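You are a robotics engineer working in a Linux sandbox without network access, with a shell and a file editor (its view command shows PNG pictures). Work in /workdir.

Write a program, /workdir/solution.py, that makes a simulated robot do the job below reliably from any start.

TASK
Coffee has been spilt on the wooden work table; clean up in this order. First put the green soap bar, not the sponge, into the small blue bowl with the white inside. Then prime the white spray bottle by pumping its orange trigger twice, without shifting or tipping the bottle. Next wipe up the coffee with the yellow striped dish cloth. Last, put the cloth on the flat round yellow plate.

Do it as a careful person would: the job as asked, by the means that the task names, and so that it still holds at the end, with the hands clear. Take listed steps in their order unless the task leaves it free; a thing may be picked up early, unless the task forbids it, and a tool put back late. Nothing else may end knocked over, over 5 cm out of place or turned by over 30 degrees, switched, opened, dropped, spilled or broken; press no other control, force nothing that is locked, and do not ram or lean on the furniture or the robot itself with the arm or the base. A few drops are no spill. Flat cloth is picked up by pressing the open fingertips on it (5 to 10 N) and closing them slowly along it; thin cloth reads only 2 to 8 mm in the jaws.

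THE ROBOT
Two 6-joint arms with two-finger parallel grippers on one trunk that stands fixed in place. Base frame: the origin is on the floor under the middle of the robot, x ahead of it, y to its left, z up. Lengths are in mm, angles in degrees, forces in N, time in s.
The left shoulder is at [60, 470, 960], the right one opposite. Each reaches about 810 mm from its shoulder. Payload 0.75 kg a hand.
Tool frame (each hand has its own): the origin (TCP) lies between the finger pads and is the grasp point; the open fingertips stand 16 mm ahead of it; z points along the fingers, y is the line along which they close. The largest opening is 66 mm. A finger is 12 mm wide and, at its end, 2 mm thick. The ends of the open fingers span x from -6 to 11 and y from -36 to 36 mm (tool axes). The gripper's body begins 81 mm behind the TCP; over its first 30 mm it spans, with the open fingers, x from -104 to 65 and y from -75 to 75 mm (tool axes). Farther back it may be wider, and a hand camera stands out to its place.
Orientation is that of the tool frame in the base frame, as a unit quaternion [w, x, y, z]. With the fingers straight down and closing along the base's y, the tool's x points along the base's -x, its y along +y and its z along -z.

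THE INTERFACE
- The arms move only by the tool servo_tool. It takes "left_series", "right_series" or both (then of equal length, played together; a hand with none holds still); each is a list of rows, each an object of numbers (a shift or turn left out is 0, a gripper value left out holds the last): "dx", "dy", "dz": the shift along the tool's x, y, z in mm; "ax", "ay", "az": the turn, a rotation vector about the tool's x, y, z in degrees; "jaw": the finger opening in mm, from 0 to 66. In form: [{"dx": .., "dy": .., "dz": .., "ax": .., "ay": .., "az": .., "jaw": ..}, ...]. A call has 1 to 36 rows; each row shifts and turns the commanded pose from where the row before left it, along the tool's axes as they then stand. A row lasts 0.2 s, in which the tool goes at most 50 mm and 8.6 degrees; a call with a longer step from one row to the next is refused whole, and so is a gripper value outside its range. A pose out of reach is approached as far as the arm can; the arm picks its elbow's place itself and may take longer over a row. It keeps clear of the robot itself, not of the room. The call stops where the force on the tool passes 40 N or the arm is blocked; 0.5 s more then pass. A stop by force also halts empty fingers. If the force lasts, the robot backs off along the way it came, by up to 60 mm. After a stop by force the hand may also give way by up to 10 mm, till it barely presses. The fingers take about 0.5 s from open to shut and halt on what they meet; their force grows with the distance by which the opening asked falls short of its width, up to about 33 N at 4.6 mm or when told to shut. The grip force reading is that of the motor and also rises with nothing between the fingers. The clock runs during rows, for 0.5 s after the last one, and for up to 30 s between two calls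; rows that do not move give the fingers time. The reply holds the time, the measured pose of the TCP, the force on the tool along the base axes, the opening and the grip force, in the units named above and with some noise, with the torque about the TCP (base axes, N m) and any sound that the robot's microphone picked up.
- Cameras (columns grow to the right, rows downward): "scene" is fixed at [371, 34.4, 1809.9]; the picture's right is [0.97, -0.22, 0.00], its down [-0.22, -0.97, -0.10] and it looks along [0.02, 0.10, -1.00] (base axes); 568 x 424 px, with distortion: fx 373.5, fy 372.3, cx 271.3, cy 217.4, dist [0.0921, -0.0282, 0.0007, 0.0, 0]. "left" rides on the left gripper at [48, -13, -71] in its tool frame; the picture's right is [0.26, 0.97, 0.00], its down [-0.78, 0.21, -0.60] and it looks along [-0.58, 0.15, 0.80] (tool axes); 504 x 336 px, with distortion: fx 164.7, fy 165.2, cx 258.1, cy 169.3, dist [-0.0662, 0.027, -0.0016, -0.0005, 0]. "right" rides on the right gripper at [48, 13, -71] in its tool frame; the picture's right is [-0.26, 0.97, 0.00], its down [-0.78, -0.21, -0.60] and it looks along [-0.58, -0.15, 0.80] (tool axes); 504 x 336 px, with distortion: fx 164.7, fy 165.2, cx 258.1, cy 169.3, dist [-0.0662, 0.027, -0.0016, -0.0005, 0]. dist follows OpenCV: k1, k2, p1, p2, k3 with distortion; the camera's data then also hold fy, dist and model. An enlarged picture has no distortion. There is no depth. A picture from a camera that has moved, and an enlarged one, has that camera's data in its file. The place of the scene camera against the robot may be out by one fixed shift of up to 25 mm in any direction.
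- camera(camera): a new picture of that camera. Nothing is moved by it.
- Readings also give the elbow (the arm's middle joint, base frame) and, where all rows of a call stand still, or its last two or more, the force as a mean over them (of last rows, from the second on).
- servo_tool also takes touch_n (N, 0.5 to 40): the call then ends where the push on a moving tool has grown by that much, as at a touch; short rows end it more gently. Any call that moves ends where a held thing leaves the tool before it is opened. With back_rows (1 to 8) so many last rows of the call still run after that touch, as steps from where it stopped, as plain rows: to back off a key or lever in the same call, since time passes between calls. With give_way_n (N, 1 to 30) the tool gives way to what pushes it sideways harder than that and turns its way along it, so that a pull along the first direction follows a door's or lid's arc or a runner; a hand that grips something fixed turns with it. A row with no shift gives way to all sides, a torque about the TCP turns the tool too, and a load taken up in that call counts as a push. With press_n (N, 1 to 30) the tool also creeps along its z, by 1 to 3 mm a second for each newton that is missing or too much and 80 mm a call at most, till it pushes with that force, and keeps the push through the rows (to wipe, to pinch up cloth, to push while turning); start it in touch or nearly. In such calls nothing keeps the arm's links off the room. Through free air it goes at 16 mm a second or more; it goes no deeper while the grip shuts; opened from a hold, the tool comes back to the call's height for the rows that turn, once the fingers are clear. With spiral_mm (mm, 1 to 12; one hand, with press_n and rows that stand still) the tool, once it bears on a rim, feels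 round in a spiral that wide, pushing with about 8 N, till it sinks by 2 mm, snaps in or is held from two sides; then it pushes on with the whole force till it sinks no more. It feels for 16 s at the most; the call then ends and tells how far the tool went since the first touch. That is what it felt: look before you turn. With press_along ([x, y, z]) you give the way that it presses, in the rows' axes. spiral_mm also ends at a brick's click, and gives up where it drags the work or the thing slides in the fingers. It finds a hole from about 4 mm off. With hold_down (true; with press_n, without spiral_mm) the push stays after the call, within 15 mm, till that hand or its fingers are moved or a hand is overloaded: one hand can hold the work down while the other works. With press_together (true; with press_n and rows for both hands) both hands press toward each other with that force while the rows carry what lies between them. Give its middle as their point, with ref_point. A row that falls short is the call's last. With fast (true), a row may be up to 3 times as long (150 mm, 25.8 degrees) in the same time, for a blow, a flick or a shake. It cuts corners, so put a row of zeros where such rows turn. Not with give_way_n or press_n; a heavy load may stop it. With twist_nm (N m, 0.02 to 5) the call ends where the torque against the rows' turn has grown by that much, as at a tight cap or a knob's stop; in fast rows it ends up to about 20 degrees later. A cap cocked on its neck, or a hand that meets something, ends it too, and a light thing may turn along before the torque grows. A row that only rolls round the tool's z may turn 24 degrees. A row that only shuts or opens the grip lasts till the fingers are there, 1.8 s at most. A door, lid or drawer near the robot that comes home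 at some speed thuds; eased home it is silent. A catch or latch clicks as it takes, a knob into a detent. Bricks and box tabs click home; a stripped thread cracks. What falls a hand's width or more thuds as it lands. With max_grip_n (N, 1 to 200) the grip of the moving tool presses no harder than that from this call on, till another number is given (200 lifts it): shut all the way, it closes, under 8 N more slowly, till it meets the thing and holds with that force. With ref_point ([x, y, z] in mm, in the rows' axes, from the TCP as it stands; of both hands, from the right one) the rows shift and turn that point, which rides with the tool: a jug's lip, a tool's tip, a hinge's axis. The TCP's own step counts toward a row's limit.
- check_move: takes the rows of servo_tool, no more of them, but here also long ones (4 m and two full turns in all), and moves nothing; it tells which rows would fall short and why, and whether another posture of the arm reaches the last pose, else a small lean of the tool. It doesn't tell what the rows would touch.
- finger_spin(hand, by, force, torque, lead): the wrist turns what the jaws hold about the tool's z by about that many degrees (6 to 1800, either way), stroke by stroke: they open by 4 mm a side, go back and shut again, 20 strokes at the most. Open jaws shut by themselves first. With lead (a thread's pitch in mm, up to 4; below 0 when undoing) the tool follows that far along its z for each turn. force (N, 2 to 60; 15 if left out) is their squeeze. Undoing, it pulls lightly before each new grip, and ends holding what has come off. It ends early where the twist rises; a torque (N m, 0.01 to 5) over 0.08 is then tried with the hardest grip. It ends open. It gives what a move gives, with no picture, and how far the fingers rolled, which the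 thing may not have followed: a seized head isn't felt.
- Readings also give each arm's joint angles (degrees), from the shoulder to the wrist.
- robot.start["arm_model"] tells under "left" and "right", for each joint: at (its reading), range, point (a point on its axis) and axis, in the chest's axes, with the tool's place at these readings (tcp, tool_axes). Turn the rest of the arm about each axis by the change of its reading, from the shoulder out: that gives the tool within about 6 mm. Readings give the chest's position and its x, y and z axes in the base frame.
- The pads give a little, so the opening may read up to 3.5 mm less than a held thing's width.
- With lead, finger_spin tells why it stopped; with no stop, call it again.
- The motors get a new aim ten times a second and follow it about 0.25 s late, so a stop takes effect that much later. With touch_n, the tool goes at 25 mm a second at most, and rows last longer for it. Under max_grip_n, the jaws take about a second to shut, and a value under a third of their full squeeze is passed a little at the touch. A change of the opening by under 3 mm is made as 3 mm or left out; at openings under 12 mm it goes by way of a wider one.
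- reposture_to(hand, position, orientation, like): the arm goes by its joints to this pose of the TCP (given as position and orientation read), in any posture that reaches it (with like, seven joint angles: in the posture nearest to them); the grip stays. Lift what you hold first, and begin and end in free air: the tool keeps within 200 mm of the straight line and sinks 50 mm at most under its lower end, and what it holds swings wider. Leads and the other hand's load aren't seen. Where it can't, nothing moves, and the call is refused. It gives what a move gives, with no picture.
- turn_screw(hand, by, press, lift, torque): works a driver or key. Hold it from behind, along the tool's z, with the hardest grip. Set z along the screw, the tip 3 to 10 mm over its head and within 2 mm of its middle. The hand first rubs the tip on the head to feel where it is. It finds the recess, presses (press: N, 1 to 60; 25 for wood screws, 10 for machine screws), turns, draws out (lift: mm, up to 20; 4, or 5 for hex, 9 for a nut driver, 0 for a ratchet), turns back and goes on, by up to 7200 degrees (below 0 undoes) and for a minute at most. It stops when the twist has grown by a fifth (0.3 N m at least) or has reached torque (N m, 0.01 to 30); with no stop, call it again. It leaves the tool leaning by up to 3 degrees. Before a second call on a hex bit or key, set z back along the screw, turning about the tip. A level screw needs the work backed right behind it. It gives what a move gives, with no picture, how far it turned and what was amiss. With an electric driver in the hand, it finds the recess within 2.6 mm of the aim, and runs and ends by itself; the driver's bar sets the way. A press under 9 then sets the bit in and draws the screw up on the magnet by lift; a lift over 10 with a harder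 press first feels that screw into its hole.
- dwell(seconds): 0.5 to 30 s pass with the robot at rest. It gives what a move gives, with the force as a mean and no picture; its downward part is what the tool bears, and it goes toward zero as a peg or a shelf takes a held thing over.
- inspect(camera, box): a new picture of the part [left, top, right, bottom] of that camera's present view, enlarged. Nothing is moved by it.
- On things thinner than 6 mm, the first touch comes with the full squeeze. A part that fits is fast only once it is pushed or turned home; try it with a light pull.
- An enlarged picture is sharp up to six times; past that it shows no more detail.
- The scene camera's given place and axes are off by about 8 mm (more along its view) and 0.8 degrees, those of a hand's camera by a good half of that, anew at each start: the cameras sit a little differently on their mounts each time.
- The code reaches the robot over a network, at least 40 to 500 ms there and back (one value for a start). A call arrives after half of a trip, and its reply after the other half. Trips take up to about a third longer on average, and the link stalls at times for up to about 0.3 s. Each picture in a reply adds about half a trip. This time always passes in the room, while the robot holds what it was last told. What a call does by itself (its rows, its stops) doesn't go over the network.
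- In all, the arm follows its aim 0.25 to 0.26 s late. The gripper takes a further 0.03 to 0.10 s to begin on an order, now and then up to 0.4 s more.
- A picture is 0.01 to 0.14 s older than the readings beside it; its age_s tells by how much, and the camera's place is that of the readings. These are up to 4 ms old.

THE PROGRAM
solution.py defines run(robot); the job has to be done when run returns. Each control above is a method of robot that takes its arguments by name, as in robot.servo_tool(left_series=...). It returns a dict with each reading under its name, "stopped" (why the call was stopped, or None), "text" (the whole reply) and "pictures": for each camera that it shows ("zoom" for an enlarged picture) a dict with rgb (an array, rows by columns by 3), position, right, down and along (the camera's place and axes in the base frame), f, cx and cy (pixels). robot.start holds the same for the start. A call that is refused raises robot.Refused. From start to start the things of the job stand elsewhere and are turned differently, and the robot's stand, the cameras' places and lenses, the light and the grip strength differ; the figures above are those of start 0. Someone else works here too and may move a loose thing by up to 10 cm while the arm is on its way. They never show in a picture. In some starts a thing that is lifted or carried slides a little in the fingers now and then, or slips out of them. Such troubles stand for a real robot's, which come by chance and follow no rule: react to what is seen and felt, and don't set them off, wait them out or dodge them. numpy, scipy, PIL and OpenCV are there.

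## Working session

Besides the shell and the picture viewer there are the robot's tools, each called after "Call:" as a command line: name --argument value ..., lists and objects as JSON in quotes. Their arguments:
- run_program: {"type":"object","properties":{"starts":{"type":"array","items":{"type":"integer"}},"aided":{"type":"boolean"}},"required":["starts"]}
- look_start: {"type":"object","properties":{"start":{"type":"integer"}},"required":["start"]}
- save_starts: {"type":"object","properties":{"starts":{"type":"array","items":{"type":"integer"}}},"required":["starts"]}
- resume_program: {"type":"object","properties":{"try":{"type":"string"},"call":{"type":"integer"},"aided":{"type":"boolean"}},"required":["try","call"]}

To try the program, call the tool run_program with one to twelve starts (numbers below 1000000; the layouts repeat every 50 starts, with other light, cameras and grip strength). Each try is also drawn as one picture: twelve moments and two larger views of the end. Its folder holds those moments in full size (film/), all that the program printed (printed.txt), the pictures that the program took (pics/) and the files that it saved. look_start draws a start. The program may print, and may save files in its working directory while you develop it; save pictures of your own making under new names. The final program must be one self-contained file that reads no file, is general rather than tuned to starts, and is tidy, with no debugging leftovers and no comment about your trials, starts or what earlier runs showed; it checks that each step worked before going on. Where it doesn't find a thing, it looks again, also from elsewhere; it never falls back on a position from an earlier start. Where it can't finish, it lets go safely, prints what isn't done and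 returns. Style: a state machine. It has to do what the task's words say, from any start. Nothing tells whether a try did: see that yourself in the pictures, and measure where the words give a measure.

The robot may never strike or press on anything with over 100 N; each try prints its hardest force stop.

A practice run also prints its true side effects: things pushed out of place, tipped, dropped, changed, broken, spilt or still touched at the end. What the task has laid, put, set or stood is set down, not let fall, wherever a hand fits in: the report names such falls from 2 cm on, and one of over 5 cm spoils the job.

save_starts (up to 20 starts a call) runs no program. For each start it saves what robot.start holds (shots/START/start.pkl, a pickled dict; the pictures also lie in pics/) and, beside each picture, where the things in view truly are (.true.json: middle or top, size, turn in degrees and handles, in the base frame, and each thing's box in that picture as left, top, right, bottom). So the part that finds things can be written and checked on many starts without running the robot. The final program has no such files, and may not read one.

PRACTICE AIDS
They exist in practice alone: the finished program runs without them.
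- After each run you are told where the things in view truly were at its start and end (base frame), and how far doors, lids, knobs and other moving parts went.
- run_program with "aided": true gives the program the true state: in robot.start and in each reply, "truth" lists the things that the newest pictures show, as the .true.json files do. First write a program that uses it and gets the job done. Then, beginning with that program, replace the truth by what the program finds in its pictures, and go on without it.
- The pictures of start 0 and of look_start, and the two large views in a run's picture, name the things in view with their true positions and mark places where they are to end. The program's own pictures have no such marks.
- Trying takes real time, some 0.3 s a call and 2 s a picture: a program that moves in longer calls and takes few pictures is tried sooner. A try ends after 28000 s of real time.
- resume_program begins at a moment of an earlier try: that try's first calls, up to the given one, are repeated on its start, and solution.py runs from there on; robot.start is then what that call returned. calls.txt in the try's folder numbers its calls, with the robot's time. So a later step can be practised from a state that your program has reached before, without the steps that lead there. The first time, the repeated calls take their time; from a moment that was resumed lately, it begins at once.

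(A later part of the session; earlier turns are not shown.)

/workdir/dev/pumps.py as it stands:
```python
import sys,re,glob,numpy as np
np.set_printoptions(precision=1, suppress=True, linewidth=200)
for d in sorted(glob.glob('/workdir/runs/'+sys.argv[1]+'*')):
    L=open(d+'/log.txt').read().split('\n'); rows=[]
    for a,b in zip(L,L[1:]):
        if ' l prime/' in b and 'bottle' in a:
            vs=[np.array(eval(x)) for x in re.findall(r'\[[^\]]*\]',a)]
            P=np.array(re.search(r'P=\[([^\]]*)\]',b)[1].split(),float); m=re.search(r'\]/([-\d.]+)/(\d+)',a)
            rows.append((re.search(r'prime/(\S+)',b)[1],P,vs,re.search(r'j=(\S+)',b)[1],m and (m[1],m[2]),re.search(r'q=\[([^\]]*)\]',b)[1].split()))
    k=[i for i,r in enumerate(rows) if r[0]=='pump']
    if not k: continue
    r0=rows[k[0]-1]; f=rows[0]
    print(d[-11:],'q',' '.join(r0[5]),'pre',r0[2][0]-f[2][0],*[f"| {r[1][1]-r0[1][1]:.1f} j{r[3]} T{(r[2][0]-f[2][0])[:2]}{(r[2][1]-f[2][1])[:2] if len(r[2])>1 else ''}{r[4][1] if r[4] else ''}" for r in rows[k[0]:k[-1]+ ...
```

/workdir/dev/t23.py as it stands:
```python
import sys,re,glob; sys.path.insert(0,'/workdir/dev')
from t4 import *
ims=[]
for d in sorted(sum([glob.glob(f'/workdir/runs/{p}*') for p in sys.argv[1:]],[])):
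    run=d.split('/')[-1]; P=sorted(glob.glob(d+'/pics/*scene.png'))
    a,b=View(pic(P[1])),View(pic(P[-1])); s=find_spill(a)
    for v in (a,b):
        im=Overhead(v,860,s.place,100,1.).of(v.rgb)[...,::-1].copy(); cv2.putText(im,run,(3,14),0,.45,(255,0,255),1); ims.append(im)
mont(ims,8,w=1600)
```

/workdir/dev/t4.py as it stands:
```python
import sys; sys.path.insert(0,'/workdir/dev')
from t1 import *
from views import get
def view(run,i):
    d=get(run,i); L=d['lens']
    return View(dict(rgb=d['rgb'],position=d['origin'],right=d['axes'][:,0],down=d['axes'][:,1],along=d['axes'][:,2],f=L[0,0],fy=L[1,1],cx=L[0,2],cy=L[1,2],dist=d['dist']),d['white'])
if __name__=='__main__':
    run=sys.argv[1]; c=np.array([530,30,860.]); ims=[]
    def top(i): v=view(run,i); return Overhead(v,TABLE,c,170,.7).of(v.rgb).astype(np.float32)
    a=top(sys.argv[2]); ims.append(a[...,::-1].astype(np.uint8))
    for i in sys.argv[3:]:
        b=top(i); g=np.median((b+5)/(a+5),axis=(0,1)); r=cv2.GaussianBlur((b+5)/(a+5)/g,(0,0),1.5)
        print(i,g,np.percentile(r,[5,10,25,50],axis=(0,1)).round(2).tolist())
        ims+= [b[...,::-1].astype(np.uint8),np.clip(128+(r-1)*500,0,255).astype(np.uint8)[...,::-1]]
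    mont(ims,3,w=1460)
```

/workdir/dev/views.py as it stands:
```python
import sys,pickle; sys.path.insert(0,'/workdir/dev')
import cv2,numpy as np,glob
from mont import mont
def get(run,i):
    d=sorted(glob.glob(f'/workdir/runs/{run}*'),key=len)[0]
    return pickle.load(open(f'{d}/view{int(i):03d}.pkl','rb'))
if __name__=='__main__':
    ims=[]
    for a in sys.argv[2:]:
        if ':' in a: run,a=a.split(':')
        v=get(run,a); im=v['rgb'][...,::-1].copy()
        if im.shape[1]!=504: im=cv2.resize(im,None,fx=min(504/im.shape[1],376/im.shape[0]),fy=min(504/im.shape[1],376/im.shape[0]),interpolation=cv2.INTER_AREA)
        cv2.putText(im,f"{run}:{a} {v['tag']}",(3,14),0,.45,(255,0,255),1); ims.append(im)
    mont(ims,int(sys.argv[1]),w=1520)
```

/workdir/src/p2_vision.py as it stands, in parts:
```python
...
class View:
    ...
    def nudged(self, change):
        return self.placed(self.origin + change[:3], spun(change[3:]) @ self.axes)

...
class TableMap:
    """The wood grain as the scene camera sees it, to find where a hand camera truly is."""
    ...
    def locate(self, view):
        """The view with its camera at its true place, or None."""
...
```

Call:
run_program --starts '[51,154,186,217,179,177,237,225,170,189,104,131]' --aided true

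```text
start 51: the program ran to its end; ended at 203 s after 127 calls; force stops 0; side effects: none; picture: runs/039_start51/film.png
truly, at the start (base frame, mm): olive oil soap bar middle [570.0, 370.0, 884.0], turned -90.0 degrees; grater bowl top [484.0, 167.0, 867.0], turned 94.0 degrees; spray bottle trigger middle [640.0, 131.0, 1085.0], turned to -0.0 degrees (shut 0.0, open 20.0); dish cloth middle [560.0, -117.0, 862.0], its own corners [[448.0, -67.0, 861.0], [449.0, -68.0, 863.0], [664.0, -63.0, 863.0], [666.0, -61.0, 861.0]], 54% lying open; side plate middle [570.0, 370.0, 869.0], turned -90.0 degrees; small blue bowl middle [484.0, 167.0, 891.0], turned 94.0 degrees; spray bottle middle [640.0, 167.0, 995.0], turned 90.0 degrees; almond middle [515.0, 583.0, 875.0], turned 95.0 degrees; almond middle [547.0, 566.0, 875.0], turned 64.0 degrees
truly, at the end (base frame, mm): olive oil soap bar middle [484.0, 167.0, 907.0], turned -50.0 degrees; grater bowl top [484.0, 167.0, 867.0], turned 94.0 degrees; spray bottle trigger middle [638.0, 128.0, 1085.0], turned to -0.0 degrees (shut 0.0, open 20.0); dish cloth middle [555.0, 353.0, 881.0], its own corners [[560.0, 350.0, 869.0], [534.0, 275.0, 883.0], [502.0, 384.0, 875.0], [513.0, 385.0, 871.0]], 23% lying open; side plate middle [570.0, 370.0, 869.0], turned -90.0 degrees; small blue bowl middle [484.0, 167.0, 891.0], turned 94.0 degrees; tomato jar middle [536.0, -389.0, 902.0], turned -87.0 degrees
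truly, parts that move: spray bottle trigger turns from 0 (shut) to 20 (open) degrees: -0 at the start, -0 to 20 on the way, -0 at the end; almond cracker lever turns from -75 (shut) to 3 (open) degrees: -75 at the start, -75 to -75 on the way, -75 at the end; work table middle drawer slides from 0 (shut) to 340 (open) mm: 0 at the start, 0 to 0 on the way, 0 at the end; work table right drawer slides from 0 (shut) to 340 (open) mm: 0 at the start, 0 to 0 on the way, 0 at the end; citrus press ram slides from 0 (shut) to 75 (open) mm: -0 at the start, -0 to -0 on the way, -0 at the end; clock pendulum turns from -14 (shut) to 14 (open) degrees: 0 at the start, 0 to 0 on the way, 0 at the end
All done.

start 154: the program ran to its end; ended at 226 s after 134 calls; force stops 0; side effects: none; picture: runs/039_start154/film.png
truly, at the start (base frame, mm): olive oil soap bar middle [570.0, 320.0, 884.0], turned -90.0 degrees; grater bowl top [478.0, 98.0, 867.0], turned 179.0 degrees; spray bottle trigger middle [640.0, 81.0, 1085.0], turned to -0.0 degrees (shut 0.0, open 20.0); dish cloth middle [560.0, -167.0, 862.0], its own corners [[448.0, -117.0, 861.0], [449.0, -118.0, 863.0], [664.0, -113.0, 863.0], [666.0, -112.0, 861.0]], 54% lying open; side plate middle [570.0, 320.0, 869.0], turned -90.0 degrees; green olive middle [524.0, 750.0, 876.0], turned 32.0 degrees; small blue bowl middle [478.0, 98.0, 891.0], turned 179.0 degrees; green olive middle [543.0, 723.0, 876.0], turned -25.0 degrees; green olive middle [551.0, 763.0, 876.0], turned 83.0 degrees; green olive middle [564.0, 739.0, 876.0], turned -47.0 degrees; olive dish middle [560.0, 750.0, 875.0], turned 90.0 degrees; green olive middle [567.0, 786.0, 876.0], turned -61.0 degrees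; almond middle [540.0, 593.0, 875.0], turned -145.0 degrees; almond middle [522.0, 562.0, 875.0], turned -21.0 degrees; green olive middle [590.0, 743.0, 876.0], turned 70.0 degrees; green olive middle [592.0, 770.0, 876.0], turned 102.0 degrees
truly, at the end (base frame, mm): olive oil soap bar middle [478.0, 98.0, 915.0], turned -56.0 degrees; spray bottle trigger middle [641.0, 83.0, 1085.0], turned to -0.0 degrees (shut 0.0, open 20.0); dish cloth middle [577.0, 324.0, 883.0], its own corners [[546.0, 280.0, 869.0], [558.0, 250.0, 877.0], [509.0, 340.0, 873.0], [543.0, 372.0, 869.0]], 22% lying open; side plate middle [570.0, 320.0, 869.0], turned -90.0 degrees; small blue bowl middle [478.0, 98.0, 891.0], turned 179.0 degrees
truly, parts that move: spray bottle trigger turns from 0 (shut) to 20 (open) degrees: -0 at the start, -0 to 20 on the way, -0 at the end; almond cracker lever turns from -75 (shut) to 3 (open) degrees: -75 at the start, -75 to -75 on the way, -75 at the end; work table right drawer slides from 0 (shut) to 340 (open) mm: 0 at the start, 0 to 0 on the way, 0 at the end; citrus press ram slides from 0 (shut) to 75 (open) mm: -0 at the start, -0 to -0 on the way, -0 at the end; citrus press lever turns from 0 (shut) to 100 (open) degrees: -0 at the start, -0 to -0 on the way, -0 at the end
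All done.

start 186: the program ran to its end; ended at 266 s after 136 calls; force stops 0; side effects: none; picture: runs/039_start186/film.png
truly, at the start (base frame, mm): olive oil soap bar middle [520.0, 370.0, 884.0], turned -90.0 degrees; grater bowl top [440.0, 176.0, 867.0], turned 52.0 degrees; spray bottle trigger middle [590.0, 131.0, 1085.0], turned to -0.0 degrees (shut 0.0, open 20.0); dish cloth middle [510.0, -117.0, 862.0], its own corners [[398.0, -67.0, 861.0], [399.0, -68.0, 863.0], [614.0, -63.0, 863.0], [616.0, -61.0, 861.0]], 54% lying open; side plate middle [520.0, 370.0, 869.0], turned -90.0 degrees; green olive middle [474.0, 800.0, 876.0], turned 32.0 degrees; green olive middle [493.0, 773.0, 876.0], turned -25.0 degrees; green olive middle [501.0, 813.0, 876.0], turned 83.0 degrees; green olive middle [514.0, 789.0, 876.0], turned -47.0 degrees; small blue bowl middle [440.0, 176.0, 891.0], turned 52.0 degrees; olive dish middle [510.0, 800.0, 875.0], turned 90.0 degrees; almond middle [472.0, 612.0, 875.0], turned -21.0 degrees; green olive middle [517.0, 836.0, 876.0], turned -61.0 degrees; almond middle [490.0, 643.0, 875.0], turned -145.0 degrees; green olive middle [540.0, 793.0, 876.0], turned 70.0 degrees; almond middle [465.0, 583.0, 875.0], turned 95.0 degrees
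truly, at the end (base frame, mm): olive oil soap bar middle [441.0, 176.0, 908.0], turned -53.0 degrees; grater bowl top [440.0, 175.0, 867.0], turned 54.0 degrees; spray bottle trigger middle [591.0, 131.0, 1085.0], turned to -0.0 degrees (shut 0.0, open 20.0); dish cloth middle [530.0, 373.0, 881.0], its own corners [[530.0, 350.0, 869.0], [567.0, 304.0, 879.0], [463.0, 338.0, 874.0], [497.0, 395.0, 869.0]], 26% lying open; side plate middle [520.0, 370.0, 869.0], turned -90.0 degrees; small blue bowl middle [440.0, 175.0, 891.0], turned 54.0 degrees; tomato jar middle [486.0, -389.0, 902.0], turned -87.0 degrees; spray bottle middle [590.0, 168.0, 995.0], turned 90.0 degrees
truly, parts that move: spray bottle trigger turns from 0 (shut) to 20 (open) degrees: -0 at the start, -0 to 20 on the way, -0 at the end; almond cracker lever turns from -75 (shut) to 3 (open) degrees: -75 at the start, -75 to -75 on the way, -75 at the end; work table right drawer slides from 0 (shut) to 340 (open) mm: 0 at the start, 0 to 0 on the way, 0 at the end; citrus press ram slides from 0 (shut) to 75 (open) mm: -0 at the start, -0 to -0 on the way, -0 at the end; clock pendulum turns from -14 (shut) to 14 (open) degrees: 0 at the start, 0 to 0 on the way, 0 at the end
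All done.

start 217: the program ran to its end; ended at 200 s after 126 calls; force stops 0; side effects: none; picture: runs/039_start217/film.png
truly, at the start (base frame, mm): olive oil soap bar middle [520.0, 320.0, 884.0], turned -90.0 degrees; grater bowl top [431.0, 127.0, 867.0], turned -169.0 degrees; spray bottle trigger middle [590.0, 81.0, 1085.0], turned to -0.0 degrees (shut 0.0, open 20.0); dish cloth middle [510.0, -167.0, 862.0], its own corners [[398.0, -117.0, 861.0], [399.0, -118.0, 863.0], [614.0, -113.0, 863.0], [616.0, -111.0, 861.0]], 54% lying open; side plate middle [520.0, 320.0, 869.0], turned -90.0 degrees; small blue bowl middle [431.0, 127.0, 891.0], turned -169.0 degrees; spray bottle middle [590.0, 117.0, 995.0], turned 90.0 degrees; almond middle [497.0, 516.0, 875.0], turned 64.0 degrees; almond middle [465.0, 533.0, 875.0], turned 95.0 degrees; almond middle [530.0, 517.0, 875.0], turned 74.0 degrees; almond middle [472.0, 562.0, 875.0], turned -21.0 degrees; almond dish middle [510.0, 550.0, 877.0], turned 90.0 degrees; almond middle [509.0, 559.0, 875.0], turned -54.0 degrees; work table right drawer middle [590.0, 95.0, 731.0], slid to 0.0 (shut 0.0, open 340.0); almond middle [542.0, 566.0, 875.0], turned 12.0 degrees; almond cracker lever middle [790.0, 292.0, 1104.0], turned to -75.0 degrees (shut -75.0, open 3.0)
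truly, at the end (base frame, mm): olive oil soap bar middle [440.0, 123.0, 908.0], turned -57.0 degrees; grater bowl top [439.0, 123.0, 867.0], turned -165.0 degrees; spray bottle trigger middle [590.0, 79.0, 1085.0], turned to -0.0 degrees (shut 0.0, open 20.0); dish cloth middle [522.0, 318.0, 884.0], its own corners [[512.0, 299.0, 869.0], [534.0, 248.0, 877.0], [449.0, 355.0, 880.0], [484.0, 368.0, 870.0]], 20% lying open; side plate middle [520.0, 320.0, 869.0], turned -90.0 degrees; small blue bowl middle [439.0, 123.0, 891.0], turned -165.0 degrees; tomato jar middle [486.0, -439.0, 902.0], turned -87.0 degrees
truly, parts that move: spray bottle trigger turns from 0 (shut) to 20 (open) degrees: -0 at the start, -0 to 20 on the way, -0 at the end; work table right drawer slides from 0 (shut) to 340 (open) mm: 0 at the start, 0 to 0 on the way, 0 at the end; almond cracker lever turns from -75 (shut) to 3 (open) degrees: -75 at the start, -75 to -75 on the way, -75 at the end; citrus press ram slides from 0 (shut) to 75 (open) mm: -0 at the start, -0 to -0 on the way, -0 at the end; citrus press lever turns from 0 (shut) to 100 (open) degrees: -0 at the start, -0 to -0 on the way, -0 at the end
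All done.

start 179: the program ran to its end; ended at 244 s after 136 calls; force stops 0; side effects: none; picture: runs/039_start179/film.png
truly, at the start (base frame, mm): olive oil soap bar middle [470.0, 320.0, 884.0], turned -90.0 degrees; grater bowl top [377.0, 119.0, 867.0], turned 95.0 degrees; spray bottle trigger middle [540.0, 81.0, 1085.0], turned to -0.0 degrees (shut 0.0, open 20.0); dish cloth middle [460.0, -167.0, 862.0], its own corners [[348.0, -117.0, 861.0], [349.0, -118.0, 863.0], [564.0, -113.0, 863.0], [566.0, -111.0, 861.0]], 54% lying open; side plate middle [470.0, 320.0, 869.0], turned -90.0 degrees; small blue bowl middle [377.0, 119.0, 891.0], turned 95.0 degrees; spray bottle middle [540.0, 117.0, 995.0], turned 90.0 degrees; work table right drawer middle [540.0, 95.0, 731.0], slid to 0.0 (shut 0.0, open 340.0); almond middle [447.0, 516.0, 875.0], turned 64.0 degrees; almond middle [415.0, 533.0, 875.0], turned 95.0 degrees; almond middle [480.0, 517.0, 875.0], turned 74.0 degrees; almond cracker lever middle [740.0, 292.0, 1104.0], turned to -75.0 degrees (shut -75.0, open 3.0)
truly, at the end (base frame, mm): olive oil soap bar middle [379.0, 118.0, 914.0], turned -62.0 degrees; grater bowl top [378.0, 118.0, 867.0], turned 94.0 degrees; spray bottle trigger middle [541.0, 78.0, 1085.0], turned to -0.0 degrees (shut 0.0, open 20.0); dish cloth middle [446.0, 306.0, 882.0], its own corners [[438.0, 265.0, 870.0], [447.0, 257.0, 874.0], [379.0, 297.0, 874.0], [431.0, 348.0, 873.0]], 21% lying open; side plate middle [470.0, 320.0, 869.0], turned -90.0 degrees; small blue bowl middle [378.0, 118.0, 891.0], turned 94.0 degrees; spray bottle middle [540.0, 115.0, 995.0], turned 92.0 degrees; almond middle [415.0, 533.0,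 875.0], turned 95.0 degrees; almond middle [447.0, 516.0, 875.0], turned 64.0 degrees; almond middle [422.0, 562.0, 875.0], turned -21.0 degrees; almond middle [480.0, 517.0, 875.0], turned 74.0 degrees
truly, parts that move: spray bottle trigger turns from 0 (shut) to 20 (open) degrees: -0 at the start, -0 to 20 on the way, -0 at the end; work table right drawer slides from 0 (shut) to 340 (open) mm: 0 at the start, 0 to 0 on the way, 0 at the end; almond cracker lever turns from -75 (shut) to 3 (open) degrees: -75 at the start, -75 to -75 on the way, -75 at the end; citrus press ram slides from 0 (shut) to 75 (open) mm: -0 at the start, -0 to -0 on the way, -0 at the end; citrus press lever turns from 0 (shut) to 100 (open) degrees: -0 at the start, -0 to -0 on the way, -0 at the end
All done.

start 177: the program ran to its end; ended at 265 s after 151 calls; force stops 0; side effects: none; picture: runs/039_start177/film.png
truly, at the start (base frame, mm): olive oil soap bar middle [520.0, 320.0, 884.0], turned -90.0 degrees; grater bowl top [467.0, 136.0, 867.0], turned 76.0 degrees; spray bottle trigger middle [590.0, 81.0, 1085.0], turned to -0.0 degrees (shut 0.0, open 20.0); dish cloth middle [510.0, -167.0, 862.0], its own corners [[398.0, -117.0, 861.0], [399.0, -118.0, 863.0], [614.0, -113.0, 863.0], [616.0, -111.0, 861.0]], 54% lying open; side plate middle [520.0, 320.0, 869.0], turned -90.0 degrees; small blue bowl middle [467.0, 136.0, 891.0], turned 76.0 degrees; spray bottle middle [590.0, 117.0, 995.0], turned 90.0 degrees; almond middle [465.0, 533.0, 875.0], turned 95.0 degrees; almond middle [497.0, 516.0, 875.0], turned 64.0 degrees
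truly, at the end (base frame, mm): olive oil soap bar middle [468.0, 135.0, 915.0], turned -53.0 degrees; grater bowl top [468.0, 135.0, 867.0], turned 76.0 degrees; spray bottle trigger middle [589.0, 82.0, 1085.0], turned to -0.0 degrees (shut 0.0, open 20.0); dish cloth middle [529.0, 311.0, 885.0], its own corners [[556.0, 325.0, 869.0], [539.0, 248.0, 877.0], [466.0, 343.0, 872.0], [480.0, 340.0, 869.0]], 21% lying open; side plate middle [520.0, 320.0, 869.0], turned -90.0 degrees; small blue bowl middle [468.0, 135.0, 891.0], turned 76.0 degrees; tomato jar middle [486.0, -439.0, 902.0], turned -87.0 degrees; spray bottle middle [590.0, 118.0, 995.0], turned 88.0 degrees; almond middle [465.0, 533.0, 875.0], turned 95.0 degrees
truly, parts that move: spray bottle trigger turns from 0 (shut) to 20 (open) degrees: -0 at the start, -0 to 20 on the way, -0 at the end; almond cracker lever turns from -75 (shut) to 3 (open) degrees: -75 at the start, -75 to -75 on the way, -75 at the end; work table middle drawer slides from 0 (shut) to 340 (open) mm: 0 at the start, 0 to 0 on the way, 0 at the end; work table right drawer slides from 0 (shut) to 340 (open) mm: 0 at the start, 0 to 0 on the way, 0 at the end; citrus press ram slides from 0 (shut) to 75 (open) mm: -0 at the start, -0 to -0 on the way, -0 at the end
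put_soap: stopped in row 4 (left hand): the held thing left the tool; the commanded pose is now the measured one
All done.

start 237: the program ran to its end; ended at 227 s after 138 calls; force stops 0; side effects: none; picture: runs/039_start237/film.png
truly, at the start (base frame, mm): olive oil soap bar middle [570.0, 370.0, 884.0], turned -90.0 degrees; grater bowl top [490.0, 162.0, 867.0], turned 3.0 degrees; spray bottle trigger middle [640.0, 131.0, 1085.0], turned to -0.0 degrees (shut 0.0, open 20.0); dish cloth middle [560.0, -117.0, 862.0], its own corners [[448.0, -67.0, 861.0], [449.0, -68.0, 863.0], [664.0, -63.0, 863.0], [666.0, -62.0, 861.0]], 54% lying open; side plate middle [570.0, 370.0, 869.0], turned -90.0 degrees; small blue bowl middle [490.0, 162.0, 891.0], turned 3.0 degrees; spray bottle middle [640.0, 167.0, 995.0], turned 90.0 degrees
truly, at the end (base frame, mm): olive oil soap bar middle [492.0, 159.0, 915.0], turned -49.0 degrees; grater bowl top [492.0, 159.0, 867.0], turned 2.0 degrees; spray bottle trigger middle [637.0, 130.0, 1085.0], turned to -0.0 degrees (shut 0.0, open 20.0); dish cloth middle [573.0, 364.0, 883.0], its own corners [[564.0, 344.0, 869.0], [568.0, 309.0, 873.0], [483.0, 359.0, 880.0], [541.0, 396.0, 869.0]], 24% lying open; side plate middle [570.0, 370.0, 869.0], turned -90.0 degrees; small blue bowl middle [492.0, 159.0, 891.0], turned 2.0 degrees; tomato jar middle [536.0, -389.0, 902.0], turned -87.0 degrees
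truly, parts that move: spray bottle trigger turns from 0 (shut) to 20 (open) degrees: -0 at the start, -0 to 20 on the way, -0 at the end; almond cracker lever turns from -75 (shut) to 3 (open) degrees: -75 at the start, -75 to -75 on the way, -75 at the end; work table right drawer slides from 0 (shut) to 340 (open) mm: 0 at the start, 0 to 0 on the way, 0 at the end; citrus press ram slides from 0 (shut) to 75 (open) mm: -0 at the start, -0 to -0 on the way, -0 at the end; clock pendulum turns from -14 (shut) to 14 (open) degrees: 0 at the start, 0 to 0 on the way, 0 at the end
All done.

start 225: the program ran to its end; ended at 263 s after 146 calls; force stops 0; side effects: none; picture: runs/039_start225/film.png
truly, at the start (base frame, mm): olive oil soap bar middle [520.0, 320.0, 884.0], turned -90.0 degrees; grater bowl top [426.0, 91.0, 867.0], turned -179.0 degrees; spray bottle trigger middle [590.0, 81.0, 1085.0], turned to -0.0 degrees (shut 0.0, open 20.0); dish cloth middle [510.0, -167.0, 862.0], its own corners [[398.0, -117.0, 861.0], [399.0, -118.0, 863.0], [614.0, -113.0, 863.0], [616.0, -111.0, 861.0]], 54% lying open; side plate middle [520.0, 320.0, 869.0], turned -90.0 degrees; small blue bowl middle [426.0, 91.0, 891.0], turned -179.0 degrees; spray bottle middle [590.0, 117.0, 995.0], turned 90.0 degrees
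truly, at the end (base frame, mm): olive oil soap bar middle [428.0, 86.0, 913.0], turned -58.0 degrees; spray bottle trigger middle [589.0, 81.0, 1085.0], turned to -0.0 degrees (shut 0.0, open 20.0); dish cloth middle [509.0, 314.0, 885.0], its own corners [[503.0, 306.0, 869.0], [490.0, 271.0, 868.0], [500.0, 336.0, 869.0], [499.0, 356.0, 869.0]], 19% lying open; side plate middle [520.0, 320.0, 869.0], turned -90.0 degrees; small blue bowl middle [428.0, 86.0, 891.0], turned -175.0 degrees; tomato jar middle [486.0, -439.0, 902.0], turned -87.0 degrees; almond middle [465.0, 533.0, 875.0], turned 95.0 degrees
truly, parts that move: spray bottle trigger turns from 0 (shut) to 20 (open) degrees: -0 at the start, -0 to 20 on the way, -0 at the end; almond cracker lever turns from -75 (shut) to 3 (open) degrees: -75 at the start, -75 to -75 on the way, -75 at the end; work table right drawer slides from 0 (shut) to 340 (open) mm: 0 at the start, 0 to 0 on the way, 0 at the end; citrus press ram slides from 0 (shut) to 75 (open) mm: -0 at the start, -0 to -0 on the way, -0 at the end
put_soap: stopped in row 4 (left hand): the held thing left the tool; the commanded pose is now the measured one
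All done.

start 170: the program ran to its end; ended at 273 s after 139 calls; force stops 0; side effects: none; picture: runs/039_start170/film.png
truly, at the start (base frame, mm): olive oil soap bar middle [520.0, 320.0, 884.0], turned -90.0 degrees; grater bowl top [428.0, 145.0, 867.0], turned 85.0 degrees; spray bottle trigger middle [590.0, 81.0, 1085.0], turned to -0.0 degrees (shut 0.0, open 20.0); dish cloth middle [510.0, -167.0, 862.0], its own corners [[398.0, -117.0, 861.0], [399.0, -118.0, 863.0], [614.0, -113.0, 863.0], [616.0, -111.0, 861.0]], 54% lying open; side plate middle [520.0, 320.0, 869.0], turned -90.0 degrees; green olive middle [474.0, 750.0, 876.0], turned 32.0 degrees; green olive middle [493.0, 723.0, 876.0], turned -25.0 degrees; green olive middle [501.0, 763.0, 876.0], turned 83.0 degrees; green olive middle [514.0, 739.0, 876.0], turned -47.0 degrees; small blue bowl middle [428.0, 145.0, 891.0], turned 85.0 degrees; olive dish middle [510.0, 750.0, 875.0], turned 90.0 degrees; green olive middle [517.0, 786.0, 876.0], turned -61.0 degrees; green olive middle [540.0, 743.0, 876.0], turned 70.0 degrees; green olive middle [542.0, 770.0, 876.0], turned 102.0 degrees; almond middle [490.0, 593.0, 875.0], turned -145.0 degrees; almond middle [472.0, 562.0, 875.0], turned -21.0 degrees
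truly, at the end (base frame, mm): olive oil soap bar middle [432.0, 141.0, 910.0], turned -58.0 degrees; grater bowl top [431.0, 141.0, 867.0], turned 85.0 degrees; spray bottle trigger middle [591.0, 79.0, 1085.0], turned to -0.0 degrees (shut 0.0, open 20.0); dish cloth middle [499.0, 307.0, 882.0], its own corners [[504.0, 276.0, 869.0], [510.0, 264.0, 871.0], [451.0, 351.0, 880.0], [450.0, 344.0, 878.0]], 23% lying open; side plate middle [520.0, 320.0, 869.0], turned -90.0 degrees; small blue bowl middle [431.0, 141.0, 891.0], turned 85.0 degrees; tomato jar middle [486.0, -439.0, 902.0], turned -87.0 degrees; almond middle [465.0, 533.0, 875.0], turned 95.0 degrees; spray bottle middle [590.0, 116.0, 995.0], turned 92.0 degrees; almond middle [497.0, 516.0, 875.0], turned 64.0 degrees
truly, parts that move: spray bottle trigger turns from 0 (shut) to 20 (open) degrees: -0 at the start, -0 to 20 on the way, -0 at the end; work table right drawer slides from 0 (shut) to 340 (open) mm: 0 at the start, 0 to 0 on the way, 0 at the end; almond cracker lever turns from -75 (shut) to 3 (open) degrees: -75 at the start, -75 to -75 on the way, -75 at the end; citrus press ram slides from 0 (shut) to 75 (open) mm: -0 at the start, -0 to -0 on the way, -0 at the end; citrus press lever turns from 0 (shut) to 100 (open) degrees: -0 at the start, -0 to -0 on the way, -0 at the end
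All done.

start 189: the program ran to its end; ended at 217 s after 127 calls; force stops 0; side effects: none; picture: runs/039_start189/film.png
truly, at the start (base frame, mm): olive oil soap bar middle [520.0, 320.0, 884.0], turned -90.0 degrees; grater bowl top [485.0, 148.0, 867.0], turned -89.0 degrees; spray bottle trigger middle [590.0, 81.0, 1085.0], turned to -0.0 degrees (shut 0.0, open 20.0); dish cloth middle [510.0, -167.0, 862.0], its own corners [[398.0, -117.0, 861.0], [399.0, -118.0, 863.0], [614.0, -113.0, 863.0], [616.0, -111.0, 861.0]], 54% lying open; side plate middle [520.0, 320.0, 869.0], turned -90.0 degrees; green olive middle [473.0, 750.0, 876.0], turned 32.0 degrees; green olive middle [493.0, 723.0, 876.0], turned -25.0 degrees; green olive middle [501.0, 763.0, 876.0], turned 83.0 degrees; green olive middle [514.0, 739.0, 876.0], turned -47.0 degrees; olive dish middle [510.0, 750.0, 875.0], turned 90.0 degrees; green olive middle [517.0, 786.0, 876.0], turned -61.0 degrees; green olive middle [540.0, 743.0, 876.0], turned 70.0 degrees; green olive middle [542.0, 770.0, 876.0], turned 102.0 degrees; almond middle [490.0, 593.0, 875.0], turned -145.0 degrees; almond middle [472.0, 562.0, 875.0], turned -21.0 degrees; bean beaker middle [490.0, 970.0, 903.0], turned 90.0 degrees
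truly, at the end (base frame, mm): olive oil soap bar middle [486.0, 147.0, 913.0], turned -66.0 degrees; grater bowl top [485.0, 148.0, 867.0], turned -89.0 degrees; spray bottle trigger middle [587.0, 82.0, 1085.0], turned to -0.0 degrees (shut 0.0, open 20.0); dish cloth middle [523.0, 307.0, 881.0], its own corners [[493.0, 265.0, 871.0], [502.0, 256.0, 874.0], [465.0, 358.0, 875.0], [479.0, 372.0, 873.0]], 28% lying open; side plate middle [520.0, 320.0, 869.0], turned -90.0 degrees; small blue bowl middle [485.0, 148.0, 891.0], turned -89.0 degrees; tomato jar middle [486.0, -439.0, 902.0], turned -87.0 degrees; spray bottle middle [589.0, 119.0, 995.0], turned 87.0 degrees
truly, parts that move: spray bottle trigger turns from 0 (shut) to 20 (open) degrees: -0 at the start, -0 to 20 on the way, -0 at the end; work table right drawer slides from 0 (shut) to 340 (open) mm: 0 at the start, 0 to 0 on the way, 0 at the end; almond cracker lever turns from -75 (shut) to 3 (open) degrees: -75 at the start, -75 to -75 on the way, -75 at the end; citrus press ram slides from 0 (shut) to 75 (open) mm: -0 at the start, -0 to -0 on the way, -0 at the end
All done.

start 104: the program ran to its end; ended at 240 s after 130 calls; force stops 0; side effects: none; picture: runs/039_start104/film.png
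truly, at the start (base frame, mm): olive oil soap bar middle [570.0, 320.0, 884.0], turned -90.0 degrees; grater bowl top [478.0, 98.0, 867.0], turned 179.0 degrees; spray bottle trigger middle [640.0, 81.0, 1085.0], turned to -0.0 degrees (shut 0.0, open 20.0); dish cloth middle [560.0, -167.0, 862.0], its own corners [[448.0, -117.0, 861.0], [449.0, -118.0, 863.0], [664.0, -113.0, 863.0], [666.0, -112.0, 861.0]], 54% lying open; side plate middle [570.0, 320.0, 869.0], turned -90.0 degrees; green olive middle [524.0, 750.0, 876.0], turned 32.0 degrees; green olive middle [543.0, 723.0, 876.0], turned -25.0 degrees; green olive middle [551.0, 763.0, 876.0], turned 83.0 degrees; green olive middle [564.0, 739.0, 876.0], turned -47.0 degrees; olive dish middle [560.0, 750.0, 875.0], turned 90.0 degrees; small blue bowl middle [478.0, 98.0, 891.0], turned 179.0 degrees; green olive middle [567.0, 786.0, 876.0], turned -61.0 degrees; green olive middle [590.0, 743.0, 876.0], turned 70.0 degrees; green olive middle [592.0, 770.0, 876.0], turned 102.0 degrees; almond middle [515.0, 533.0, 875.0], turned 95.0 degrees; bean beaker middle [540.0, 970.0, 903.0], turned 90.0 degrees
truly, at the end (base frame, mm): olive oil soap bar middle [478.0, 98.0, 913.0], turned -52.0 degrees; spray bottle trigger middle [641.0, 82.0, 1085.0], turned to -0.0 degrees (shut 0.0, open 20.0); dish cloth middle [580.0, 337.0, 882.0], its own corners [[565.0, 317.0, 869.0], [605.0, 281.0, 870.0], [527.0, 360.0, 871.0], [564.0, 359.0, 871.0]], 22% lying open; side plate middle [570.0, 320.0, 869.0], turned -90.0 degrees; small blue bowl middle [478.0, 98.0, 891.0], turned 179.0 degrees
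truly, parts that move: spray bottle trigger turns from 0 (shut) to 20 (open) degrees: -0 at the start, -0 to 20 on the way, -0 at the end; almond cracker lever turns from -75 (shut) to 3 (open) degrees: -75 at the start, -75 to -75 on the way, -75 at the end; work table middle drawer slides from 0 (shut) to 340 (open) mm: 0 at the start, 0 to 0 on the way, 0 at the end; work table right drawer slides from 0 (shut) to 340 (open) mm: 0 at the start, 0 to 0 on the way, 0 at the end; citrus press ram slides from 0 (shut) to 75 (open) mm: -0 at the start, -0 to -0 on the way, -0 at the end; citrus press lever turns from 0 (shut) to 100 (open) degrees: -0 at the start, -0 to -0 on the way, -0 at the end
All done.

start 131: the program ran to its end; ended at 240 s after 136 calls; force stops 0; side effects: none; picture: runs/039_start131/film.png
truly, at the start (base frame, mm): olive oil soap bar middle [520.0, 320.0, 884.0], turned -90.0 degrees; grater bowl top [469.0, 142.0, 867.0], turned -7.0 degrees; spray bottle trigger middle [590.0, 81.0, 1085.0], turned to -0.0 degrees (shut 0.0, open 20.0); dish cloth middle [510.0, -167.0, 862.0], its own corners [[398.0, -117.0, 861.0], [399.0, -118.0, 863.0], [614.0, -113.0, 863.0], [616.0, -111.0, 861.0]], 54% lying open; side plate middle [520.0, 320.0, 869.0], turned -90.0 degrees; green olive middle [474.0, 750.0, 876.0], turned 32.0 degrees; green olive middle [493.0, 723.0, 876.0], turned -25.0 degrees; green olive middle [501.0, 763.0, 876.0], turned 83.0 degrees; green olive middle [514.0, 739.0, 876.0], turned -47.0 degrees; olive dish middle [510.0, 750.0, 875.0], turned 90.0 degrees; green olive middle [517.0, 786.0, 876.0], turned -61.0 degrees; green olive middle [540.0, 743.0, 876.0], turned 70.0 degrees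; green olive middle [542.0, 770.0, 876.0], turned 102.0 degrees; almond middle [490.0, 593.0, 875.0], turned -145.0 degrees; almond middle [472.0, 562.0, 875.0], turned -21.0 degrees; bean beaker middle [490.0, 970.0, 903.0], turned 90.0 degrees
truly, at the end (base frame, mm): olive oil soap bar middle [474.0, 143.0, 909.0], turned -53.0 degrees; spray bottle trigger middle [588.0, 80.0, 1085.0], turned to -0.0 degrees (shut 0.0, open 20.0); dish cloth middle [545.0, 326.0, 881.0], its own corners [[544.0, 313.0, 870.0], [543.0, 253.0, 875.0], [442.0, 311.0, 887.0], [529.0, 361.0, 869.0]], 35% lying open; side plate middle [520.0, 320.0, 869.0], turned -90.0 degrees; small blue bowl middle [475.0, 144.0, 891.0], turned -16.0 degrees; tomato jar middle [486.0, -439.0, 902.0], turned -87.0 degrees; spray bottle middle [589.0, 116.0, 995.0], turned 87.0 degrees; almond middle [465.0, 533.0, 875.0], turned 95.0 degrees
truly, parts that move: spray bottle trigger turns from 0 (shut) to 20 (open) degrees: -0 at the start, -0 to 20 on the way, -0 at the end; work table right drawer slides from 0 (shut) to 340 (open) mm: 0 at the start, 0 to 0 on the way, 0 at the end; almond cracker lever turns from -75 (shut) to 3 (open) degrees: -75 at the start, -75 to -75 on the way, -75 at the end; citrus press ram slides from 0 (shut) to 75 (open) mm: -0 at the start, -0 to -0 on the way, -0 at the end; citrus press lever turns from 0 (shut) to 100 (open) degrees: -0 at the start, -0 to -0 on the way, -0 at the end
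All done.
```

```bash
cd /workdir && python3 dev/pumps.py 039 | cut -c1-170; grep -c NOFIX runs/039*/log.txt | tr '\n' ' '; python3 dev/t23.py 039
```

```text
39_start104 q 43 39 59 -73 45 -98 pre [0. 0. 0.] | 6.3 j46.2 T[1. 5.][ 1. -3.]0 | -1.1 j66.0 T[ 1. -1.][ 1. -1.]0 | 6.5 j46.2 T[1. 6.][ 1. -2.]0 | -0.3 j66.0 T[1. 1.][1. 
39_start131 q 48 32 71 -82 47 -85 pre [0. 0. 0.] | 7.6 j45.9 T[-1.  7.][ 0. -1.]1 | -0.6 j66.0 T[-2. -1.][-1. -1.]0 | 4.5 j47.1 T[-3.  5.][-1. -3.]0 | -0.6 j66.0 T[-2. -1
39_start154 q 42 37 63 -75 40 -96 pre [0. 0. 0.] | 5.6 j45.8 T[2. 8.][1. 0.]1 | -0.9 j66.1 T[1. 1.][0. 2.]0 | 5.1 j46.1 T[1. 8.][0. 0.]0 | -1.0 j65.8 T[1. 2.][0. 3.]0 end
39_start170 q 45 30 74 -79 45 -85 pre [0. 0. 0.] | 6.4 j45.6 T[1. 6.][ 1. -2.]0 | -0.2 j66.0 T[1. 1.][0. 1.]0 | 7.0 j44.2 T[1. 6.][ 0. -2.]0 | 0.0 j65.5 T[ 1. -2.][ 0. -1
39_start177 q 47 31 73 -83 47 -82 pre [0. 0. 0.] | 7.5 j45.6 T[-1.  6.][ 0. -2.]1 | -0.2 j66.0 T[-1.  0.][0. 0.]0 | 5.6 j44.0 T[-2.  4.][-1. -4.]0 | -0.6 j66.0 T[-1.  1.]
39_start179 q 51 23 86 -88 47 -75 pre [0. 0. 0.] | 5.3 j45.2 T[2. 5.][ 1. -3.]0 | -2.4 j66.0 T[ 1. -1.][0. 0.]0 | 5.3 j44.2 T[2. 4.][ 0. -3.]0 | -2.3 j66.0 T[ 1. -3.][ 0.
39_start186 q 43 23 86 -88 40 -79 pre [0. 0. 0.] | 8.0 j45.9 T[1. 8.][ 0. -1.]1 | -0.3 j65.7 T[0. 1.][0. 2.]0 | 6.1 j45.0 T[0. 6.][ 0. -2.]0 | -1.3 j66.0 T[1. 0.][0. 1.]0
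39_start189 q 48 32 71 -84 48 -86 pre [0. 0. 0.] | 6.9 j45.7 T[-1.  6.][ 0. -2.]1 | -0.9 j66.0 T[-2.  0.][0. 0.]0 | 6.4 j45.3 T[-4.  6.][-2. -2.]0 | -0.7 j66.0 T[-3.  1.]
39_start217 q 49 32 72 -88 48 -87 pre [0. 0. 0.] | 6.0 j45.3 T[0. 6.][ 0. -2.]0 | -0.8 j66.0 T[-1.  0.][-1.  1.]0 | 6.3 j43.7 T[-1.  5.][-1. -3.]0 | -1.4 j66.0 T[ 0. -2.]
39_start225 q 49 30 75 -85 45 -84 pre [0. 0. 0.] | 7.2 j45.3 T[0. 7.][ 0. -1.]1 | -0.5 j65.7 T[-1. -1.][0. 0.]0 | 7.4 j44.3 T[-1.  7.][-1. -1.]1 | -0.5 j66.0 T[-1.  0.][0
39_start237 q 38 33 70 -79 42 -83 pre [0. 0. 0.] | 7.1 j46.2 T[-1.  6.][ 0. -2.]1 | 0.1 j66.0 T[-3. -1.][-1.  0.]0 | 5.4 j45.4 T[-4.  4.][-2. -3.]0 | 0.0 j65.9 T[-3. -1.]
039_start51 q 41 32 72 -86 39 -86 pre [0. 0. 0.] | 7.4 j45.7 T[-1.  7.][ 0. -1.]1 | 0.3 j65.6 T[-1. -1.][0. 0.]0 | 6.5 j46.2 T[-2.  6.][-1. -3.]1 | -0.8 j65.6 T[-2. -3.][
runs/039_start104/log.txt:0 runs/039_start131/log.txt:1 runs/039_start154/log.txt:0 runs/039_start170/log.txt:2 runs/039_start177/log.txt:0 runs/039_start179/log.txt:0 runs/039_start186/log.txt:0 runs/039_start189/log.txt:0 runs/039_start217/log.txt:0 runs/039_start225/log.txt:1 runs/039_start237/log.txt:1 runs/039_start51/log.txt:0 
```

View /workdir/dev/v.png

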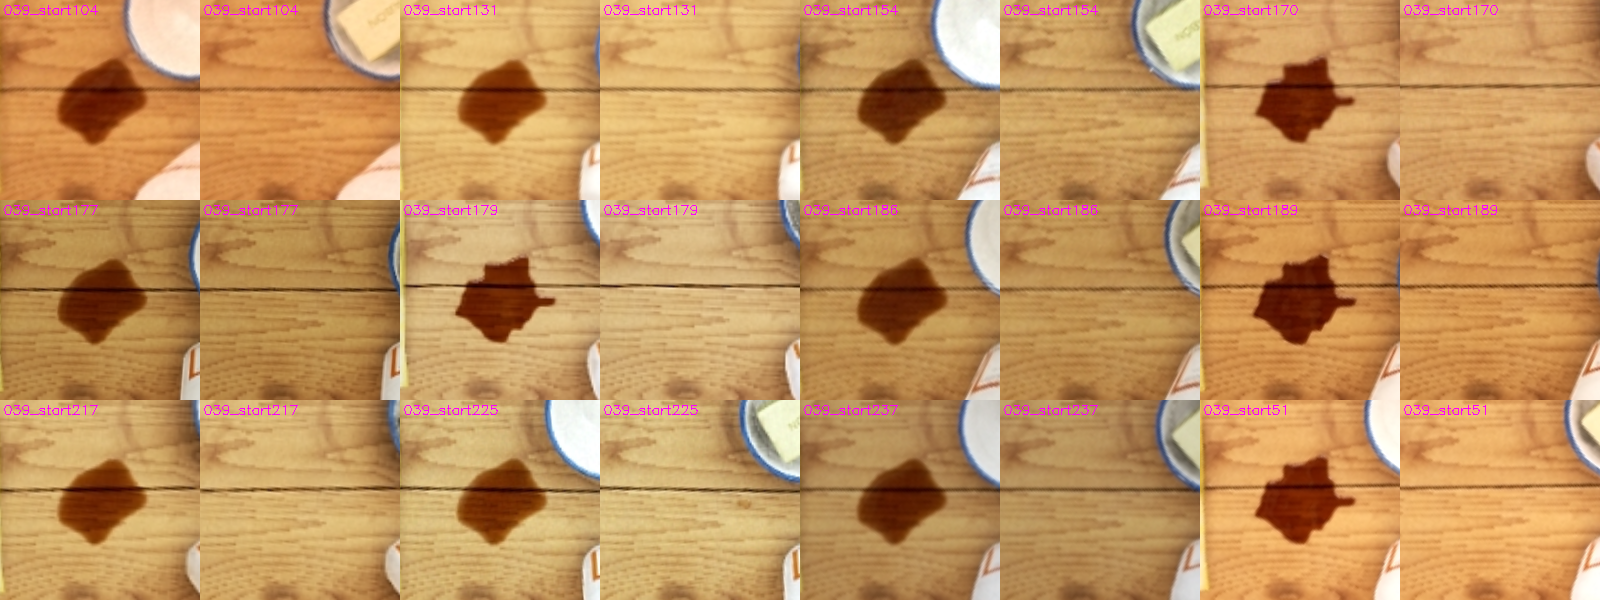

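```bash
cd /workdir && cat > dev/t41.py <<'E'
import sys,re; sys.path.insert(0,'/workdir/dev')
from t4 import *
_h=cv2.findHomography; N=[]
def h(*a,**k):
    r=_h(*a,**k); N.append(int(r[1].sum())); return r
cv2.findHomography=h
def one(d):
    run=d.split('/')[-1]; T=TableMap(view(run,0)); s=f'{run[9:]:>4} n={len(T.points)} '
    last=''
    for l in open(d+'/log.txt'):
        m=re.search(r' look v(\d+)',l)
        if not m: continue
        i=int(m.group(1)); tag=get(run,i)['tag'][:6]; N.clear(); v=view(run,i)
        if 'NOFIX' not in l: v=v.nudged(np.array([8,-10,4,2,-2,2.]))
        r=T.locate(v); s+=(f' {tag}:' if tag!=last else ' ')+(str(N[0]) if N else '-')+('' if r else '!'); last=tag
    return s
if __name__=='__main__':
    from multiprocessing import Pool
    cv2.setNumThreads(1)
    print('\n'.join(Pool(2).map(one,sorted(sum([glob.glob(f'/workdir/runs/{p}*') for p in sys.argv[1:]],[])),1)))
E
time python3 dev/t41.py 039; grep -B1 NOFIX runs/039*/log.txt | grep -v truth | cut -c1-130
```

```text
 104 n=6523  take_s:109 62 61 54 put_so:40 prime:145 113 101 113 take_c:95 61 35 24! hand_o:71 put_cl:88
 131 n=5190  take_s:59 53 26 21! put_so:65 prime:175 152 130 114 take_c:159 77 45 31 hand_o:125 put_cl:104
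 154 n=8918  take_s:103 73 81 61 put_so:52 prime:121 121 107 113 take_c:106 72 33 37 hand_o:56 put_cl:44
 170 n=7084  take_s:51 38 36 22! put_so:7! prime:62 76 73 64 take_c:85 60 33 32 hand_o:24! put_cl:35
 177 n=8235  take_s:113 105 84 59 128 86 73 47 put_so:85 prime:156 166 124 136 take_c:287 155 95 81 hand_o:79 put_cl:82
 179 n=7459  take_s:140 88 71 68 put_so:74 prime:203 251 219 217 take_c:127 95 66 61 hand_o:171 put_cl:142
 186 n=8646  take_s:70 61 49 41 put_so:33 prime:101 100 101 111 take_c:136 86 54 53 hand_o:88 put_cl:57
 189 n=7946  take_s:113 102 63 57 put_so:101 prime:120 109 83 92 take_c:167 101 56 47 hand_o:50 put_cl:33
 217 n=7152  take_s:70 55 47 30 put_so:33 prime:64 130 112 111 take_c:219 117 60 39 hand_o:34 put_cl:73
 225 n=10393  take_s:41 45 41 36 32 42 36 24! put_so:43 prime:32 69 70 71 take_c:182 114 63 48 hand_o:11! put_cl:48
 237 n=6393  take_s:104 76 51 51 put_so:85 prime:164 144 128 87 take_c:158 103 66 53 hand_o:99 put_cl:9!
  51 n=6405  take_s:137 89 83 64 put_so:120 prime:133 154 130 102 take_c:191 78 69 51 hand_o:99 put_cl:35
runs/039_start131/log.txt:  24.9    look v5 NOFIX shift=[0.2 4.4 4.1] twist=[-0.2 -1.6  0.5] P=[519.7 327.3 926.7] level=-0.2 moun
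--
runs/039_start170/log.txt:  28.0    look v5 NOFIX shift=[-5.8 -8.5 -6.8] twist=[-2.3  3.4  3. ] P=[513.6 320.1 926.5] level=-0.0 m
--
runs/039_start170/log.txt:  42.5    look v6 NOFIX shift=[-5.8 -8.5 -6.8] twist=[-2.3  3.4  3. ] P=[425.8 135.9 963.4] level=-0.2 m
--
runs/039_start225/log.txt: 216.8    look v24 NOFIX shift=[35.2 -1.2  5.2] twist=[ 1.7 -0.7 -2. ] P=[ 484.4  107.5 1108.6] level=1.
--
runs/039_start237/log.txt: 204.7    look v23 NOFIX shift=[-6.2  8.5  0.6] twist=[-2.4  0.7  6.5] P=[ 567.3  390.1 1072.7] level=-0
real	1m32.771s
user	2m56.524s
sys	0m0.797s
```

```bash
cd /workdir && ls && cat build.sh && wc -l src/*.py && awk 'length>118 {print FILENAME": "FNR}' src/*.py
```

```text
__pycache__
build.sh
dev
pics
runs
shots
solution.py
src
src_bak_1326
start0
#!/bin/bash
cd /workdir
cat src/p1_base.py src/p2_vision.py src/p3_arm.py src/p4_job.py > solution.py
[ "$1" = final ] || cat dev/tail.py >> solution.py
python3 -m py_compile solution.py && wc -l solution.py
  124 src/p1_base.py
  369 src/p2_vision.py
  117 src/p3_arm.py
  449 src/p4_job.py
 1059 total
```

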